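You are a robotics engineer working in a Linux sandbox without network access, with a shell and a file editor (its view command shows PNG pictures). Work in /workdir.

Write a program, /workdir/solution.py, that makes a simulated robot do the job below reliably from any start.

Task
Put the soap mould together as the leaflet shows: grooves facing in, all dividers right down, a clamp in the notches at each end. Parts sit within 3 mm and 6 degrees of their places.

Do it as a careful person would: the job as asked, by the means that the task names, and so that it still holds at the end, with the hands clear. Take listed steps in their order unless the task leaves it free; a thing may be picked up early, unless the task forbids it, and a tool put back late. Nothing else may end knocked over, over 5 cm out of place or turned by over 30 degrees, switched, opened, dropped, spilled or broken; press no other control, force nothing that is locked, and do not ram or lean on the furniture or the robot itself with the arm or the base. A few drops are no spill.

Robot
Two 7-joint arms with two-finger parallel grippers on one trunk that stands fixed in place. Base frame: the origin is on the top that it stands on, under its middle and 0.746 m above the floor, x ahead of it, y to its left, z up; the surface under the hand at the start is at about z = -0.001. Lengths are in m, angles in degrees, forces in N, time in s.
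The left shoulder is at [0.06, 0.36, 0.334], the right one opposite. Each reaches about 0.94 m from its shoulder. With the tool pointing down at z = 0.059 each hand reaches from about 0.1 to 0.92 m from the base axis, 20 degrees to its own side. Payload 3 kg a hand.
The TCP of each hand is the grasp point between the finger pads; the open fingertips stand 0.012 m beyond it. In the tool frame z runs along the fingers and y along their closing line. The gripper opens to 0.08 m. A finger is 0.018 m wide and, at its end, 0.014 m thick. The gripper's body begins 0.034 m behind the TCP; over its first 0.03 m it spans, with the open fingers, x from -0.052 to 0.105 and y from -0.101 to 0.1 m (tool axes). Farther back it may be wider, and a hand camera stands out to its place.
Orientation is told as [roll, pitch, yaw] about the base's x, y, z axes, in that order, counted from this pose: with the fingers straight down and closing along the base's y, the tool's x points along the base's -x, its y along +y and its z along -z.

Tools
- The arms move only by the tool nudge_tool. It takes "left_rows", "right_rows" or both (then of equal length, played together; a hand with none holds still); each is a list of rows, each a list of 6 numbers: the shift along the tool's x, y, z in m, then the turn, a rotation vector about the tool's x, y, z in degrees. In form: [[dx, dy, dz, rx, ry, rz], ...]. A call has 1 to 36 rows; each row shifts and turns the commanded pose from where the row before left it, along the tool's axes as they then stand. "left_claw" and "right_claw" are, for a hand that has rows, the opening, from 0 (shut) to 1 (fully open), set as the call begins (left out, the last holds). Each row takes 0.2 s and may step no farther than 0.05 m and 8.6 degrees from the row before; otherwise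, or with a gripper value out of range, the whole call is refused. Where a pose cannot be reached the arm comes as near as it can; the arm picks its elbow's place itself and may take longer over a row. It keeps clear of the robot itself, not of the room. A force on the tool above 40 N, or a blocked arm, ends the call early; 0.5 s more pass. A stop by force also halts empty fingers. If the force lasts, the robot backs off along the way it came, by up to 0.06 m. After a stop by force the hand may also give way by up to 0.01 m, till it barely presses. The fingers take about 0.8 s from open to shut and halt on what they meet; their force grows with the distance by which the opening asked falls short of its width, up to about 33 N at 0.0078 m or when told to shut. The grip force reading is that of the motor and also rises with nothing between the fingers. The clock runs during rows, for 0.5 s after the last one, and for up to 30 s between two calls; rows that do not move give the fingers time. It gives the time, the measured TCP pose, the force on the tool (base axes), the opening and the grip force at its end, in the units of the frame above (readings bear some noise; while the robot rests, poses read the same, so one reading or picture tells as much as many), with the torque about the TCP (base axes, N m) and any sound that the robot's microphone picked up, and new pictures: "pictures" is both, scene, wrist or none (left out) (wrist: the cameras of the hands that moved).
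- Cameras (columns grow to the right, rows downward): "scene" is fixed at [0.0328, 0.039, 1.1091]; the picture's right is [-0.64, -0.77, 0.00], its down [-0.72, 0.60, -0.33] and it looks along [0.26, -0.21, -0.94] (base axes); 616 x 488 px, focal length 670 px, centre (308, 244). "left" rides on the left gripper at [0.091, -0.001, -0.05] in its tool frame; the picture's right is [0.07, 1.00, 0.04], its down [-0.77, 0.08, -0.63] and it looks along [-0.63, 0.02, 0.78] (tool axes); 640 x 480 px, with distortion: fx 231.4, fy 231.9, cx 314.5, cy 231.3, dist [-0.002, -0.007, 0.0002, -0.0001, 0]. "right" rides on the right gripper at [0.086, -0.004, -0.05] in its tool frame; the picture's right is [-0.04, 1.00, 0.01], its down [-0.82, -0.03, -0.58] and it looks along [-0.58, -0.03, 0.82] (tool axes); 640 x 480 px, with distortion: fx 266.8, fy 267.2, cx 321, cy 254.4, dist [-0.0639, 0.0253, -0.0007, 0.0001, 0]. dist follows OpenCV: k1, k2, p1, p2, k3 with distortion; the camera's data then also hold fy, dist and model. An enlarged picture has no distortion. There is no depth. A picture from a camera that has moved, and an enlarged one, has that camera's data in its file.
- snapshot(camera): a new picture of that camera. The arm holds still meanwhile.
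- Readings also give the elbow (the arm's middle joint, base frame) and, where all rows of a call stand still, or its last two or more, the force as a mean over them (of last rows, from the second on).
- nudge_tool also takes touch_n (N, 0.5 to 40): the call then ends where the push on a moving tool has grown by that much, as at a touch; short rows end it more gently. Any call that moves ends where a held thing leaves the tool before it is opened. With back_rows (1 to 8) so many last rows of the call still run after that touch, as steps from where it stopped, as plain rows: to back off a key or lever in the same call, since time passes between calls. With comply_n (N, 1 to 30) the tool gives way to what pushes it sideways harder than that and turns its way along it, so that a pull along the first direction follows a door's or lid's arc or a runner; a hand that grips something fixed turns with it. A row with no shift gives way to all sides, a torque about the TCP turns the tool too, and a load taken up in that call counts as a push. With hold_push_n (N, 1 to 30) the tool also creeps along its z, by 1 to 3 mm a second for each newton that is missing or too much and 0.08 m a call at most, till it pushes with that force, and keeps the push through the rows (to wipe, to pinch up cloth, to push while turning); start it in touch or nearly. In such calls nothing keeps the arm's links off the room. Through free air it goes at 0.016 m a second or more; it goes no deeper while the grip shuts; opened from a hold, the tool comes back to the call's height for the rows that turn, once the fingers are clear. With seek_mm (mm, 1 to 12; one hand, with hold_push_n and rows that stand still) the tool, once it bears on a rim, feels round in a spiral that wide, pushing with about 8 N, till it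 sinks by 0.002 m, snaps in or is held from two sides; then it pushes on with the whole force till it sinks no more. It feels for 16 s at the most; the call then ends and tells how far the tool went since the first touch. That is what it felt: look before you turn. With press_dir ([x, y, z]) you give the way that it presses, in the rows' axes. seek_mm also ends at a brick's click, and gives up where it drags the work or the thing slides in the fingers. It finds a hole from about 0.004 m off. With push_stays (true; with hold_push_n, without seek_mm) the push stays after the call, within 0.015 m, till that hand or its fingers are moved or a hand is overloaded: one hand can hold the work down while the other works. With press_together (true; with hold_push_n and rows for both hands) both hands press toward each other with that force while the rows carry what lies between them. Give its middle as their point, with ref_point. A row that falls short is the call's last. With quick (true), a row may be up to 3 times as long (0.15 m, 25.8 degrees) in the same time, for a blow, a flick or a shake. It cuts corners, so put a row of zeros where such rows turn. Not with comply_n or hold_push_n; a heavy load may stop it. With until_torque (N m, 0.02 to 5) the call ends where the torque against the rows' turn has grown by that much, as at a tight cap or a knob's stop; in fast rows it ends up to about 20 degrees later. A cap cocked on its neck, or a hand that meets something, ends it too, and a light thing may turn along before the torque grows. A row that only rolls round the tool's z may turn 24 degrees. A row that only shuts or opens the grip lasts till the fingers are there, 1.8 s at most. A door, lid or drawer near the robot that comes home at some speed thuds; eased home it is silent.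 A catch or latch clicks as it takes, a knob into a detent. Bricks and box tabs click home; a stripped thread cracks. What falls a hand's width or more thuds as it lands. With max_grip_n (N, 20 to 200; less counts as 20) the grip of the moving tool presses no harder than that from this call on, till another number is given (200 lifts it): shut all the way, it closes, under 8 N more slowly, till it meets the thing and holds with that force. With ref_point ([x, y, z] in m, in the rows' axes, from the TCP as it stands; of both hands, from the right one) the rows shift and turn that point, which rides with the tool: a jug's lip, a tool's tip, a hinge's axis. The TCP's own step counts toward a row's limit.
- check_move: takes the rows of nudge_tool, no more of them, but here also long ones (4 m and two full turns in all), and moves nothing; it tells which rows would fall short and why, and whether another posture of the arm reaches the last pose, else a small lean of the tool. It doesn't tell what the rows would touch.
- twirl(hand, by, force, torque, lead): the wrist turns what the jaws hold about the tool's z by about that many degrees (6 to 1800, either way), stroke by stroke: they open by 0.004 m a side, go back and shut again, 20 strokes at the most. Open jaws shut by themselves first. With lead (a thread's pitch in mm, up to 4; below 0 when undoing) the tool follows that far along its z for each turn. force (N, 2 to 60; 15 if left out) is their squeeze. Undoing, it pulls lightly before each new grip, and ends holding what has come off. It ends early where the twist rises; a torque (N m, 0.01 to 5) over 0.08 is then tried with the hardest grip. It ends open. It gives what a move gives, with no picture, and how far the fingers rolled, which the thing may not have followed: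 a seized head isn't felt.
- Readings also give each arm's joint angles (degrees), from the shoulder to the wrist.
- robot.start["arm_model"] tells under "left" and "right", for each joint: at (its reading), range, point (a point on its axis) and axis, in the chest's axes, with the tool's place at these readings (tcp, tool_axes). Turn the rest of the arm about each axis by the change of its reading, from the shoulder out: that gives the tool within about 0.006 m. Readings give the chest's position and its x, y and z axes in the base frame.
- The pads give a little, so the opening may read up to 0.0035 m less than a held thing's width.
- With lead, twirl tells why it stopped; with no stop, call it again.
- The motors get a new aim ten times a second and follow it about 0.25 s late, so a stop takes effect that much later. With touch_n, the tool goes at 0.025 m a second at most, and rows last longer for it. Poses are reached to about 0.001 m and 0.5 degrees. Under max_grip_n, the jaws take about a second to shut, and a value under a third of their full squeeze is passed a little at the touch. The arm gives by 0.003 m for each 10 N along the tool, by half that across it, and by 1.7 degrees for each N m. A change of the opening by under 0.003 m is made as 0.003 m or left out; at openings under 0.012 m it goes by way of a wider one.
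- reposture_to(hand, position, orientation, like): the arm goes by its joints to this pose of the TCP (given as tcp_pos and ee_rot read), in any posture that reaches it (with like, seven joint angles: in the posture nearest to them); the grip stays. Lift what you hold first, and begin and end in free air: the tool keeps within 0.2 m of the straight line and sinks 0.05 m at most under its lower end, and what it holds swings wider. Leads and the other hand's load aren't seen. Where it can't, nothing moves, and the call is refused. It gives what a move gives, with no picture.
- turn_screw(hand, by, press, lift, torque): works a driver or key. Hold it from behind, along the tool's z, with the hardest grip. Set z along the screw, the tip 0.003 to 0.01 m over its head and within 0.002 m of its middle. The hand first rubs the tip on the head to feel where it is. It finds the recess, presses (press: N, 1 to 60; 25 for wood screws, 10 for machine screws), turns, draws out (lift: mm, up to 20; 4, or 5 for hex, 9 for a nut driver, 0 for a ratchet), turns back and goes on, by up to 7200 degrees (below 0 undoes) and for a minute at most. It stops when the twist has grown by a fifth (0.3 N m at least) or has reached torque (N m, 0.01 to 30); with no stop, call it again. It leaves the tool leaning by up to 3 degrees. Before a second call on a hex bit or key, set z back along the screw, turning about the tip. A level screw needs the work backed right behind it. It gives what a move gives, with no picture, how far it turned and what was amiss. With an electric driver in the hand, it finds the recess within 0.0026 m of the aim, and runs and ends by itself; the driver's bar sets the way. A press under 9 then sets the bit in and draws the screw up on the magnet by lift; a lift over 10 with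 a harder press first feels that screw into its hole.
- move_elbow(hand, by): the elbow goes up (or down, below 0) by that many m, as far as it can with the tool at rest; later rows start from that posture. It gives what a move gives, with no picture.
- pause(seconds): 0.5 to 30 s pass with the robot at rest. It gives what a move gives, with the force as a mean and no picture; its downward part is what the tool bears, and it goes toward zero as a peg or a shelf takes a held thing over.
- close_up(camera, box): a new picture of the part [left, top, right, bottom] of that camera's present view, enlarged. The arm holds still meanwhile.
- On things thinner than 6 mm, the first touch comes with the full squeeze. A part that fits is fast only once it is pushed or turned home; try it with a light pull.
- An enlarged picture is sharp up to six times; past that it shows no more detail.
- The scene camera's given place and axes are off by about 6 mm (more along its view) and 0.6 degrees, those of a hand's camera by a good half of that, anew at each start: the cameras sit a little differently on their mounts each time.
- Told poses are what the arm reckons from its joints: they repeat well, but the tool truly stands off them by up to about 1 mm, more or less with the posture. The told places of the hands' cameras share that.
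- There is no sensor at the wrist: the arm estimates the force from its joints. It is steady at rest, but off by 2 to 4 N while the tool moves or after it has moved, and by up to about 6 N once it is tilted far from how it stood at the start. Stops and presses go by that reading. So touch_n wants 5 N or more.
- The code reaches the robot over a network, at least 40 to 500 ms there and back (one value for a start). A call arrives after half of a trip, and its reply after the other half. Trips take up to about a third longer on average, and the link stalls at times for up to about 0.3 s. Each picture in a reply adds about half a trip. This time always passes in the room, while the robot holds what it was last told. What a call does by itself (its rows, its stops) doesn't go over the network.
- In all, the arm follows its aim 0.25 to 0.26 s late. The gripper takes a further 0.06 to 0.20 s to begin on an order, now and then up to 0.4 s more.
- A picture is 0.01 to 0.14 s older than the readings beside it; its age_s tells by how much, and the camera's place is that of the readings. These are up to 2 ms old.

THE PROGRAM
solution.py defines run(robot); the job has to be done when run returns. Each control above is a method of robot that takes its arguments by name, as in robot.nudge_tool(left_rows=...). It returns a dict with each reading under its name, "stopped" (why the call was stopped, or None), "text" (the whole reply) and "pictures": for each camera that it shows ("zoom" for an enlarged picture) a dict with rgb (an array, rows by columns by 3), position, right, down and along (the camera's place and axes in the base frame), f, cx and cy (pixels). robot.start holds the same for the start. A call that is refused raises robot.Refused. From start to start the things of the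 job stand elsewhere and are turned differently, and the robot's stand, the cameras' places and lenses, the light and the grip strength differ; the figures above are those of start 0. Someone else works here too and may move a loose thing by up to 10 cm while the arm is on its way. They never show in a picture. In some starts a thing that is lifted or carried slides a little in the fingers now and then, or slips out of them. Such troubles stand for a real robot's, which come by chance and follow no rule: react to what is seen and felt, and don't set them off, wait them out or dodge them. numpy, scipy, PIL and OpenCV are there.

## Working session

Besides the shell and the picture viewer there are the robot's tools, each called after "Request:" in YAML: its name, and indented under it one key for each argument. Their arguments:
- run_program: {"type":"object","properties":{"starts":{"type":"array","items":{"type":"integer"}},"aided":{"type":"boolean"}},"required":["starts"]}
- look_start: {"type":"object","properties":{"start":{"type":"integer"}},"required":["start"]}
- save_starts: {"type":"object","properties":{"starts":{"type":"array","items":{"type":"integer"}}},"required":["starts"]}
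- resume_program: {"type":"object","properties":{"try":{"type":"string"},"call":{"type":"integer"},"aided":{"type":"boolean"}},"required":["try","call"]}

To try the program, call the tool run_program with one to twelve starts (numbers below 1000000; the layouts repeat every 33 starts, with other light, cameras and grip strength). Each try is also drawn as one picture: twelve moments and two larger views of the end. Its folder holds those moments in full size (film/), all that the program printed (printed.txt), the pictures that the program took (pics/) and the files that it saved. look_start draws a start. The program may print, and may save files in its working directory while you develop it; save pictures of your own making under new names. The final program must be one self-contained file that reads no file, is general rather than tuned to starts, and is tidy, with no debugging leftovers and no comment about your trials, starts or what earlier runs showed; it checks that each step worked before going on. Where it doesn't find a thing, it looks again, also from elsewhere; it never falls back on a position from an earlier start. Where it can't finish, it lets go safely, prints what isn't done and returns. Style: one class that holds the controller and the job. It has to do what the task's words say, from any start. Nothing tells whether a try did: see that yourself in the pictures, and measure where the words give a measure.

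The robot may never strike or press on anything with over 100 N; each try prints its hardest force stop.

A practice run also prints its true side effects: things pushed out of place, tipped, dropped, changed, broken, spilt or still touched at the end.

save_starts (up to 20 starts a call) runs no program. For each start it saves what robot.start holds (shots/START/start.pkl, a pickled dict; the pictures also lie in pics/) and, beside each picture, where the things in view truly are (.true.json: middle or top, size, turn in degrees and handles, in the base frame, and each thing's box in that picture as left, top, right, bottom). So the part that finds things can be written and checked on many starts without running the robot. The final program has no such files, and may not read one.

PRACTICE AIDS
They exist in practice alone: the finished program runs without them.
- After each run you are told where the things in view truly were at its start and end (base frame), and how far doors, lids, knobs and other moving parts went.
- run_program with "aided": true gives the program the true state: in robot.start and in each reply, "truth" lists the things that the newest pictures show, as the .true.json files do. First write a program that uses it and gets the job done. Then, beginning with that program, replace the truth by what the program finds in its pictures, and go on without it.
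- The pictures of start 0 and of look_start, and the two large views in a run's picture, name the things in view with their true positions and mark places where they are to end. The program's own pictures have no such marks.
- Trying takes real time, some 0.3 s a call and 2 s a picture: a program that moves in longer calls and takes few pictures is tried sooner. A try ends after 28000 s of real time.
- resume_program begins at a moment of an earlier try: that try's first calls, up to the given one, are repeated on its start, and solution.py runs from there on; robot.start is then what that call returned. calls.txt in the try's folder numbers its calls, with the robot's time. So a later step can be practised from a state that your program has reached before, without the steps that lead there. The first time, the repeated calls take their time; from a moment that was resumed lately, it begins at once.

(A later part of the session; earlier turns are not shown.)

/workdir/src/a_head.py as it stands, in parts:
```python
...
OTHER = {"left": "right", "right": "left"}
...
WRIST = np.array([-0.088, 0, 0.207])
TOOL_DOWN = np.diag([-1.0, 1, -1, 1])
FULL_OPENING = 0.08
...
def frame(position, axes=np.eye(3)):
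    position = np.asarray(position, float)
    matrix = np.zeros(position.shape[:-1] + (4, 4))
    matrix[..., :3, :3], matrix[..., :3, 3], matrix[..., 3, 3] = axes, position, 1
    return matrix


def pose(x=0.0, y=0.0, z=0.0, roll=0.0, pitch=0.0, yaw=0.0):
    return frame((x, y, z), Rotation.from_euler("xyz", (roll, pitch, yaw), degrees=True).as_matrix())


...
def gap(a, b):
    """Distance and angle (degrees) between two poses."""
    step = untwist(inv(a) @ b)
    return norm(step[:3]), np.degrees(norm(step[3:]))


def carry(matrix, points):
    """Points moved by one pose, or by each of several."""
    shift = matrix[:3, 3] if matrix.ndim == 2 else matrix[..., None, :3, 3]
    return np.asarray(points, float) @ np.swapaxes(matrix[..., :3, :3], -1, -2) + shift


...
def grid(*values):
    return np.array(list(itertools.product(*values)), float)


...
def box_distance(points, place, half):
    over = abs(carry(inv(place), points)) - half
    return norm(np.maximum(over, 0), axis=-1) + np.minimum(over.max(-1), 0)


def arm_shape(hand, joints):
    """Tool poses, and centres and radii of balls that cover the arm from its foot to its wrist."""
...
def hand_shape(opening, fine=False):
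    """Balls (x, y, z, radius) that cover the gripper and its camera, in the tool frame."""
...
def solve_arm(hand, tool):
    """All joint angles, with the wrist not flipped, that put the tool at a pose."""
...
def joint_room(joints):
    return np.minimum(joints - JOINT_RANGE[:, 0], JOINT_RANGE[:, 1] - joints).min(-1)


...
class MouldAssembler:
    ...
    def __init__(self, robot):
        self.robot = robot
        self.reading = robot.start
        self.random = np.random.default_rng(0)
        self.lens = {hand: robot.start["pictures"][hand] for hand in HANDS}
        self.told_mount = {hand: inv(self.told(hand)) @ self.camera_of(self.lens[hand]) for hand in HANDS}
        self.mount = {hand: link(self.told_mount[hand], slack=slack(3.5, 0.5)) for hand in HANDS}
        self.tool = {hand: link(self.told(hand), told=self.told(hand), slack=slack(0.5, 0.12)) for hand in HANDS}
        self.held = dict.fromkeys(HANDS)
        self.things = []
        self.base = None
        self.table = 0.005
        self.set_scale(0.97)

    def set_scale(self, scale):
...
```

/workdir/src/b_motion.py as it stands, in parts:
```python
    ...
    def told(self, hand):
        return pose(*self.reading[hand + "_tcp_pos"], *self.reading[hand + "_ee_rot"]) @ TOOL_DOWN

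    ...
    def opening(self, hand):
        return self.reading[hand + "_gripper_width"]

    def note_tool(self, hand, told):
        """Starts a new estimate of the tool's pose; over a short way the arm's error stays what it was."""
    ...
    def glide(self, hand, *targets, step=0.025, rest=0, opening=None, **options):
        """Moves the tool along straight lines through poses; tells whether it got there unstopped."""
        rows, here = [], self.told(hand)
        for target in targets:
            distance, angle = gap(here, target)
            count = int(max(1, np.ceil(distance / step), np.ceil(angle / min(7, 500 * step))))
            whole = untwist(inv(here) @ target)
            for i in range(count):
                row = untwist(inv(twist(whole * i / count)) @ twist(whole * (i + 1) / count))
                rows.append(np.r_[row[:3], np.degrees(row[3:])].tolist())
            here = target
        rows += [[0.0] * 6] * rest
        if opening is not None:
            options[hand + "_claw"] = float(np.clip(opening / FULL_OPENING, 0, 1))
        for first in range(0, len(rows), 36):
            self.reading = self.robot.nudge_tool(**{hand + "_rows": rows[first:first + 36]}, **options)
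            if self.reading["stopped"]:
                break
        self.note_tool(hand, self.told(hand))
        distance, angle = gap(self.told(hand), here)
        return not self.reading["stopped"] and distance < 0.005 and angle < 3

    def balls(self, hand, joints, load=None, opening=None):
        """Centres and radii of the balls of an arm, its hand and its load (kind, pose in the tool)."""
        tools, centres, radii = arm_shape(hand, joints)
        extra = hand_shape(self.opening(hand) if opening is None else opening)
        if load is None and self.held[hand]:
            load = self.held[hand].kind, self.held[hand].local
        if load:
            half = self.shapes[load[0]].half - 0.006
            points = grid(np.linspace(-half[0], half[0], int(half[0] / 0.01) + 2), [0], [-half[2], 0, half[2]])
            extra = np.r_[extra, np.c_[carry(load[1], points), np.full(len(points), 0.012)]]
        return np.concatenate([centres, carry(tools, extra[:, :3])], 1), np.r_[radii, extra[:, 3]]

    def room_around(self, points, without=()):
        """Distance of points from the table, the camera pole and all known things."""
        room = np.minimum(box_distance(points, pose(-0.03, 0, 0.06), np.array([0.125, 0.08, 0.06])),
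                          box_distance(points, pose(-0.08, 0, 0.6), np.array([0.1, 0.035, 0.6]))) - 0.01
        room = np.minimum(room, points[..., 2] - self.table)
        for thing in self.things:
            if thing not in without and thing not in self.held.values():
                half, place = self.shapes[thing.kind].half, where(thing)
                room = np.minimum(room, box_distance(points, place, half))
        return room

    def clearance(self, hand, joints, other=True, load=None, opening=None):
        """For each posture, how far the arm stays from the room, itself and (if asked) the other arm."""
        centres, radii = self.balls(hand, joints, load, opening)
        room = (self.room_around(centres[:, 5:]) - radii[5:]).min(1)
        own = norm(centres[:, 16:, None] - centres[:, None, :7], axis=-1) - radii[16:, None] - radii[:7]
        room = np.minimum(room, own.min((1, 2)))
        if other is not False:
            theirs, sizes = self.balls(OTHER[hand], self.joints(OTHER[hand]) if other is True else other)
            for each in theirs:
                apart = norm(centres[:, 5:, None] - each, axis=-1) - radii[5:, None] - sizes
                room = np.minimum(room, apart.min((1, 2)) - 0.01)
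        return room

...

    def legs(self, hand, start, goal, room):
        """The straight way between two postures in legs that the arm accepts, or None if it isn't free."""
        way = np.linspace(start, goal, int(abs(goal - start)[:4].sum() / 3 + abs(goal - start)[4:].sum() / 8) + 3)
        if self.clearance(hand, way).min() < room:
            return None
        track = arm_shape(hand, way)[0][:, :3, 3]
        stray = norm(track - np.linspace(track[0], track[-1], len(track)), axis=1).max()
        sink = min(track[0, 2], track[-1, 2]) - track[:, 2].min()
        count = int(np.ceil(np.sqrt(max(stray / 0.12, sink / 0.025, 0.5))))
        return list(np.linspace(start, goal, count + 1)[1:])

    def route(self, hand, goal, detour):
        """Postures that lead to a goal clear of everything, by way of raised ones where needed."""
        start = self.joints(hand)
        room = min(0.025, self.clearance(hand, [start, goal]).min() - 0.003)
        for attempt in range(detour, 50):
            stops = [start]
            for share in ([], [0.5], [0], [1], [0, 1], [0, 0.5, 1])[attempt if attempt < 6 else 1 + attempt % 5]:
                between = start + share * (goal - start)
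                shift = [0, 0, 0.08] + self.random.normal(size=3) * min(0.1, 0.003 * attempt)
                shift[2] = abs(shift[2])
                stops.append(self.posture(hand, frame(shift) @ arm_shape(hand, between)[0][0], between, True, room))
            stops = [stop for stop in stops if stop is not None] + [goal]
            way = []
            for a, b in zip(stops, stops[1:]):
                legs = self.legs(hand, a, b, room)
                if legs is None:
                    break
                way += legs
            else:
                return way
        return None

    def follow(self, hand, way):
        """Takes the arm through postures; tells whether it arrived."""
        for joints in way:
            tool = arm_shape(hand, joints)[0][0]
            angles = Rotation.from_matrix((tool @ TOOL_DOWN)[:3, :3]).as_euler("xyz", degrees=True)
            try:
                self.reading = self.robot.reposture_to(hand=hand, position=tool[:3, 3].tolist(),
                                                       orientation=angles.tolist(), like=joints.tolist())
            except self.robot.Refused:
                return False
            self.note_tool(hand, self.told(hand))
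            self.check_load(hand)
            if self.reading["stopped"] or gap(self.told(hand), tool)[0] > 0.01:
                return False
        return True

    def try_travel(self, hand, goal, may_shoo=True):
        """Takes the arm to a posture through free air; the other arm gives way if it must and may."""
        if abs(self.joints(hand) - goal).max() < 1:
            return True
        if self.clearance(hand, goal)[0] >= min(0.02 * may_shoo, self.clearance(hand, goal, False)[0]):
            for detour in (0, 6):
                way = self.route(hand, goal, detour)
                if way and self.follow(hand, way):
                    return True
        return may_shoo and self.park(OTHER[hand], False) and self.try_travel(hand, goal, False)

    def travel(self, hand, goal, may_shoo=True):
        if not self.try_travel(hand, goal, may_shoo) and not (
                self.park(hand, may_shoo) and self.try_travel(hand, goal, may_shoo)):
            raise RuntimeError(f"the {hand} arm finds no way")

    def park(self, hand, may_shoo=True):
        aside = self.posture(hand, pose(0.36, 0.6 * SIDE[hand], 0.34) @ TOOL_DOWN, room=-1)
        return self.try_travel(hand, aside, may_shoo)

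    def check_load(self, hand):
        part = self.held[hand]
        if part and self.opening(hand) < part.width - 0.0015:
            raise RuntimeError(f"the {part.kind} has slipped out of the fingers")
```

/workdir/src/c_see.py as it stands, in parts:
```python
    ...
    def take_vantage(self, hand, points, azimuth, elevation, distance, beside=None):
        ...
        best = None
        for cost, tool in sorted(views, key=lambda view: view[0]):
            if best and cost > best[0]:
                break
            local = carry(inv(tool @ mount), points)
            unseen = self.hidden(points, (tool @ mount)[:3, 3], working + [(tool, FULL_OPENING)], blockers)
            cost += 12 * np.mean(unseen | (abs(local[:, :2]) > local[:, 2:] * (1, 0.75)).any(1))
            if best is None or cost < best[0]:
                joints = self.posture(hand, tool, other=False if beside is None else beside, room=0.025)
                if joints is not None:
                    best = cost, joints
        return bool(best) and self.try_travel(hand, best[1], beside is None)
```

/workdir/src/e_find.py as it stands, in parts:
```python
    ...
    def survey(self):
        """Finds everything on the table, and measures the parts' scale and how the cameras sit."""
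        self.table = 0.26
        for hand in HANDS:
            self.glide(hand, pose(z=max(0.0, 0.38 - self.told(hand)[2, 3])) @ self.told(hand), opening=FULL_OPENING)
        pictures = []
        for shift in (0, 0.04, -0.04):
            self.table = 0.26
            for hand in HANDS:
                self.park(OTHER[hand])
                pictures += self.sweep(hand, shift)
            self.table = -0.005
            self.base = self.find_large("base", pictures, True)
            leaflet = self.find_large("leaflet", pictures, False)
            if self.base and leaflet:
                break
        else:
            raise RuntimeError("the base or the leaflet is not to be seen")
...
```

View /workdir/dev/a.png

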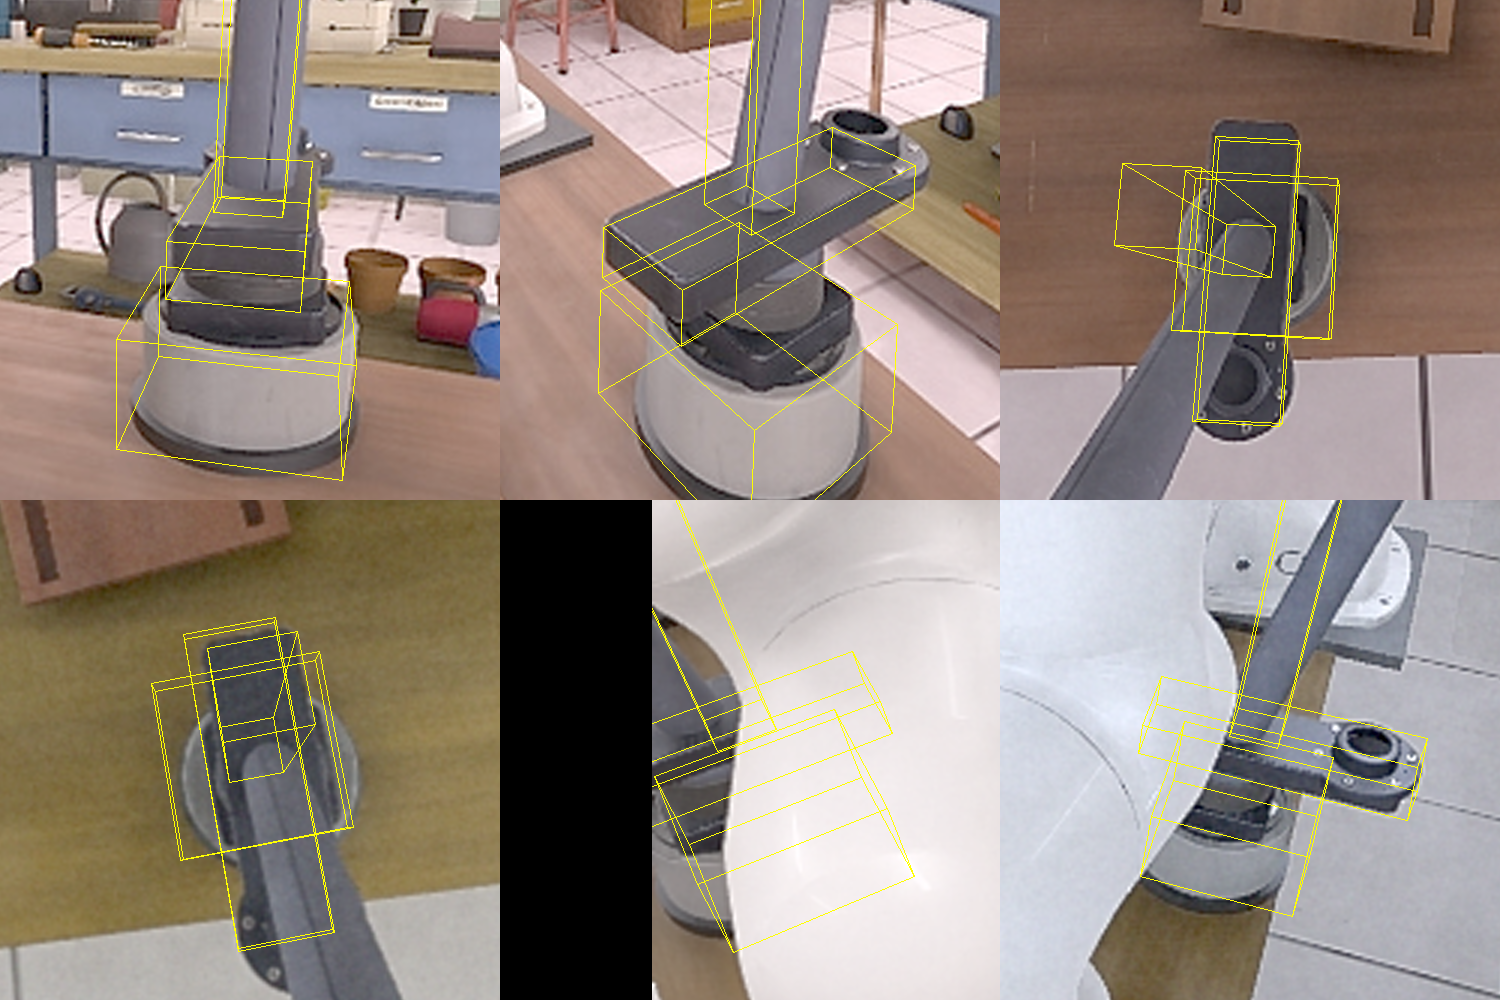

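```bash
cd /workdir && cp -r src dev/src_v1 && python - <<'EOF'
import re
p='src/b_motion.py';s=open(p).read()
s=s.replace('''        room = np.minimum(box_distance(points, pose(-0.03, 0, 0.06), np.array([0.125, 0.08, 0.06])),
                          box_distance(points, pose(-0.08, 0, 0.6), np.array([0.1, 0.035, 0.6]))) - 0.01
        room = np.minimum(room, points[..., 2] - self.table)
''','''        room = points[..., 2] - self.table
        for middle, half in CAMERA_POLE:
            room = np.minimum(room, box_distance(points, frame(middle), half))
''')
a=s.index('    def clearance(');b=s.index('    def legs(')
s=s[:a]+'''    def clearance(self, hand, joints, other=None):
        """For each posture, how far the arm stays from the room, and from itself and the other arm.

        The other arm is taken where it is, or in each of the given postures.
        """
        centres, radii = self.balls(hand, joints)
        room = (self.room_around(centres[:, 5:]) - radii[5:]).min(1)
        own = (norm(centres[:, 16:, None] - centres[:, None, :7], axis=-1) - radii[16:, None] - radii[:7]).min((1, 2))
        theirs, sizes = self.balls(OTHER[hand], self.joints(OTHER[hand]) if other is None else other)
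        for each in theirs:
            apart = norm(centres[:, 5:, None] - each, axis=-1) - radii[5:, None] - sizes
            own = np.minimum(own, apart.min((1, 2)))
        return np.c_[room, own]

    def posture(self, hand, tool, near=None, other=PARKED, room=(0.01, 0.02)):
        """The easiest posture with enough clearance for a tool pose, or the one nearest to given joint angles."""
        joints = solve_arm(hand, tool)
        if near is None:
            cost = (abs(joints[:, 2]) + 0.3 * abs(joints[:, 4]) + 0.1 * abs(joints[:, 0])
                    - 6 * np.minimum(joint_room(joints), 14))
            joints = joints[np.argsort(cost)[:24:3]]
        else:
            joints = joints[np.argsort(norm(joints - near, axis=1))[:1]]
        if not len(joints):
            return None
        free = np.flatnonzero((self.clearance(hand, joints, other) >= room).all(1))
        return joints[free[0]] if len(free) else None

'''+s[b:]
a=s.index('    def balls(');b=s.index('    def room_around(')
s=s[:a]+'''    def balls(self, hand, joints):
        """Centres and radii of the balls of an arm, its hand and its load."""
        tools, centres, radii = arm_shape(hand, joints)
        extra, load = hand_shape(self.opening(hand)), self.held[hand]
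        if load:
            half = self.shapes[load.kind].half - 0.006
            points = grid(np.linspace(-half[0], half[0], int(half[0] / 0.01) + 2), [0], [-half[2], 0, half[2]])
            extra = np.r_[extra, np.c_[carry(load.local, points), np.full(len(points), 0.012)]]
        return np.concatenate([centres, carry(tools, extra[:, :3])], 1), np.r_[radii, extra[:, 3]]

'''+s[b:]
s=s.replace("between, True, room))","between,\n                                          None, room))")
a=s.index('    def follow(')
s=s[:a]+'''    def follow(self, hand, way):
        """Takes the arm through postures, by rows where it won't go by its joints; tells whether it arrived."""
        for joints in way:
            tools = arm_shape(hand, np.linspace(self.joints(hand), joints, 7))[0]
            angles = Rotation.from_matrix((tools[-1] @ TOOL_DOWN)[:3, :3]).as_euler("xyz", degrees=True)
            try:
                self.reading = self.robot.reposture_to(hand=hand, position=tools[-1, :3, 3].tolist(),
                                                       orientation=angles.tolist(), like=joints.tolist())
                self.note_tool(hand, self.told(hand))
                self.check_load(hand)
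            except self.robot.Refused:
                self.glide(hand, *tools[1:])
            distance, angle = gap(self.told(hand), tools[-1])
            if self.reading["stopped"] or distance > 0.01 or angle > 5:
                return False
        return True

    def try_travel(self, hand, goal, may_shoo=True):
        """Takes the arm to a posture through free air; the other arm gives way if it must and may."""
        if abs(self.joints(hand) - goal).max() < 2:
            return True
        if self.clearance(hand, goal)[0, 1] > (0.05 if may_shoo else 0):
            for detour in (0, 6):
                way = self.route(hand, goal, detour)
                if way and self.follow(hand, way):
                    return True
        return may_shoo and self.try_travel(OTHER[hand], PARKED, False) and self.try_travel(hand, goal, False)

    def travel(self, hand, goal, may_shoo=True):
        if not self.try_travel(hand, goal, may_shoo) and not (
                self.try_travel(hand, PARKED, may_shoo) and self.try_travel(hand, goal, may_shoo)):
            raise RuntimeError(f"the {hand} arm finds no way")

    def rise(self, hand, height):
        """Takes the tool straight up, to a height over the table if it is lower."""
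        lack = self.table + height - self.told(hand)[2, 3]
        if lack > 0.002:
            self.glide(hand, pose(z=lack) @ self.told(hand), step=0.01)

    def check_load(self, hand):
        part = self.held[hand]
        if part and self.opening(hand) < 0.4 * part.width:
            self.held[hand] = None
            self.forget(part)
            raise RuntimeError(f"the {part.kind} has slipped out of the fingers")

'''
s=s.replace('''        self.note_tool(hand, self.told(hand))
        distance, angle = gap(self.told(hand), here)
''','''        self.note_tool(hand, self.told(hand))
        self.check_load(hand)
        distance, angle = gap(self.told(hand), here)
        DS.miss = inv(here) @ self.told(hand)  #DBG
''')
open(p,'w').write(s)

p='src/a_head.py';s=open(p).read()
s=s.replace('''TOOL_DOWN =''','''PARKED = np.array([-1, -36, -34, 146, -21, 66, -21.0])
CAMERA_POLE = [((-0.02, 0, 0.05), (0.093, 0.03, 0.057)), ((0, 0, 0.03), (0.055, 0.055, 0.04)),
               ((-0.08, 0, 0.6), (0.102, 0.025, 0.6))]
TOOL_DOWN =''',1)
s=s.replace('''        self.base = None
''','''        self.base = None
        self.seats = []
        self.leads = []
''')
open(p,'w').write(s)

p='src/c_see.py';s=open(p).read()
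s=s.replace("other=False if beside is None else beside, room=0.025)","other=PARKED if beside is None else beside, room=(0.025, 0.04))")
open(p,'w').write(s)
p='src/e_find.py';s=open(p).read()
s=s.replace("self.park(OTHER[hand])","self.try_travel(OTHER[hand], PARKED)")
open(p,'w').write(s)
EOF
grep -n "park\|clearance" src/*.py | cut -c1-150
```

```text
src/b_motion.py:66:    def clearance(self, hand, joints, other=None):
src/b_motion.py:81:        """The easiest posture with enough clearance for a tool pose, or the one nearest to given joint angles."""
src/b_motion.py:91:        free = np.flatnonzero((self.clearance(hand, joints, other) >= room).all(1))
src/b_motion.py:97:        if self.clearance(hand, way).min() < room:
src/b_motion.py:108:        room = min(0.025, self.clearance(hand, [start, goal]).min() - 0.003)
src/b_motion.py:149:        if self.clearance(hand, goal)[0, 1] > (0.05 if may_shoo else 0):
src/x_dbg.py:38:                    print('   ',h,m.joints(h).round().tolist(),'->',np.round(k['like']).tolist(),'other',m.joints(OTHER[h]).round().to
```

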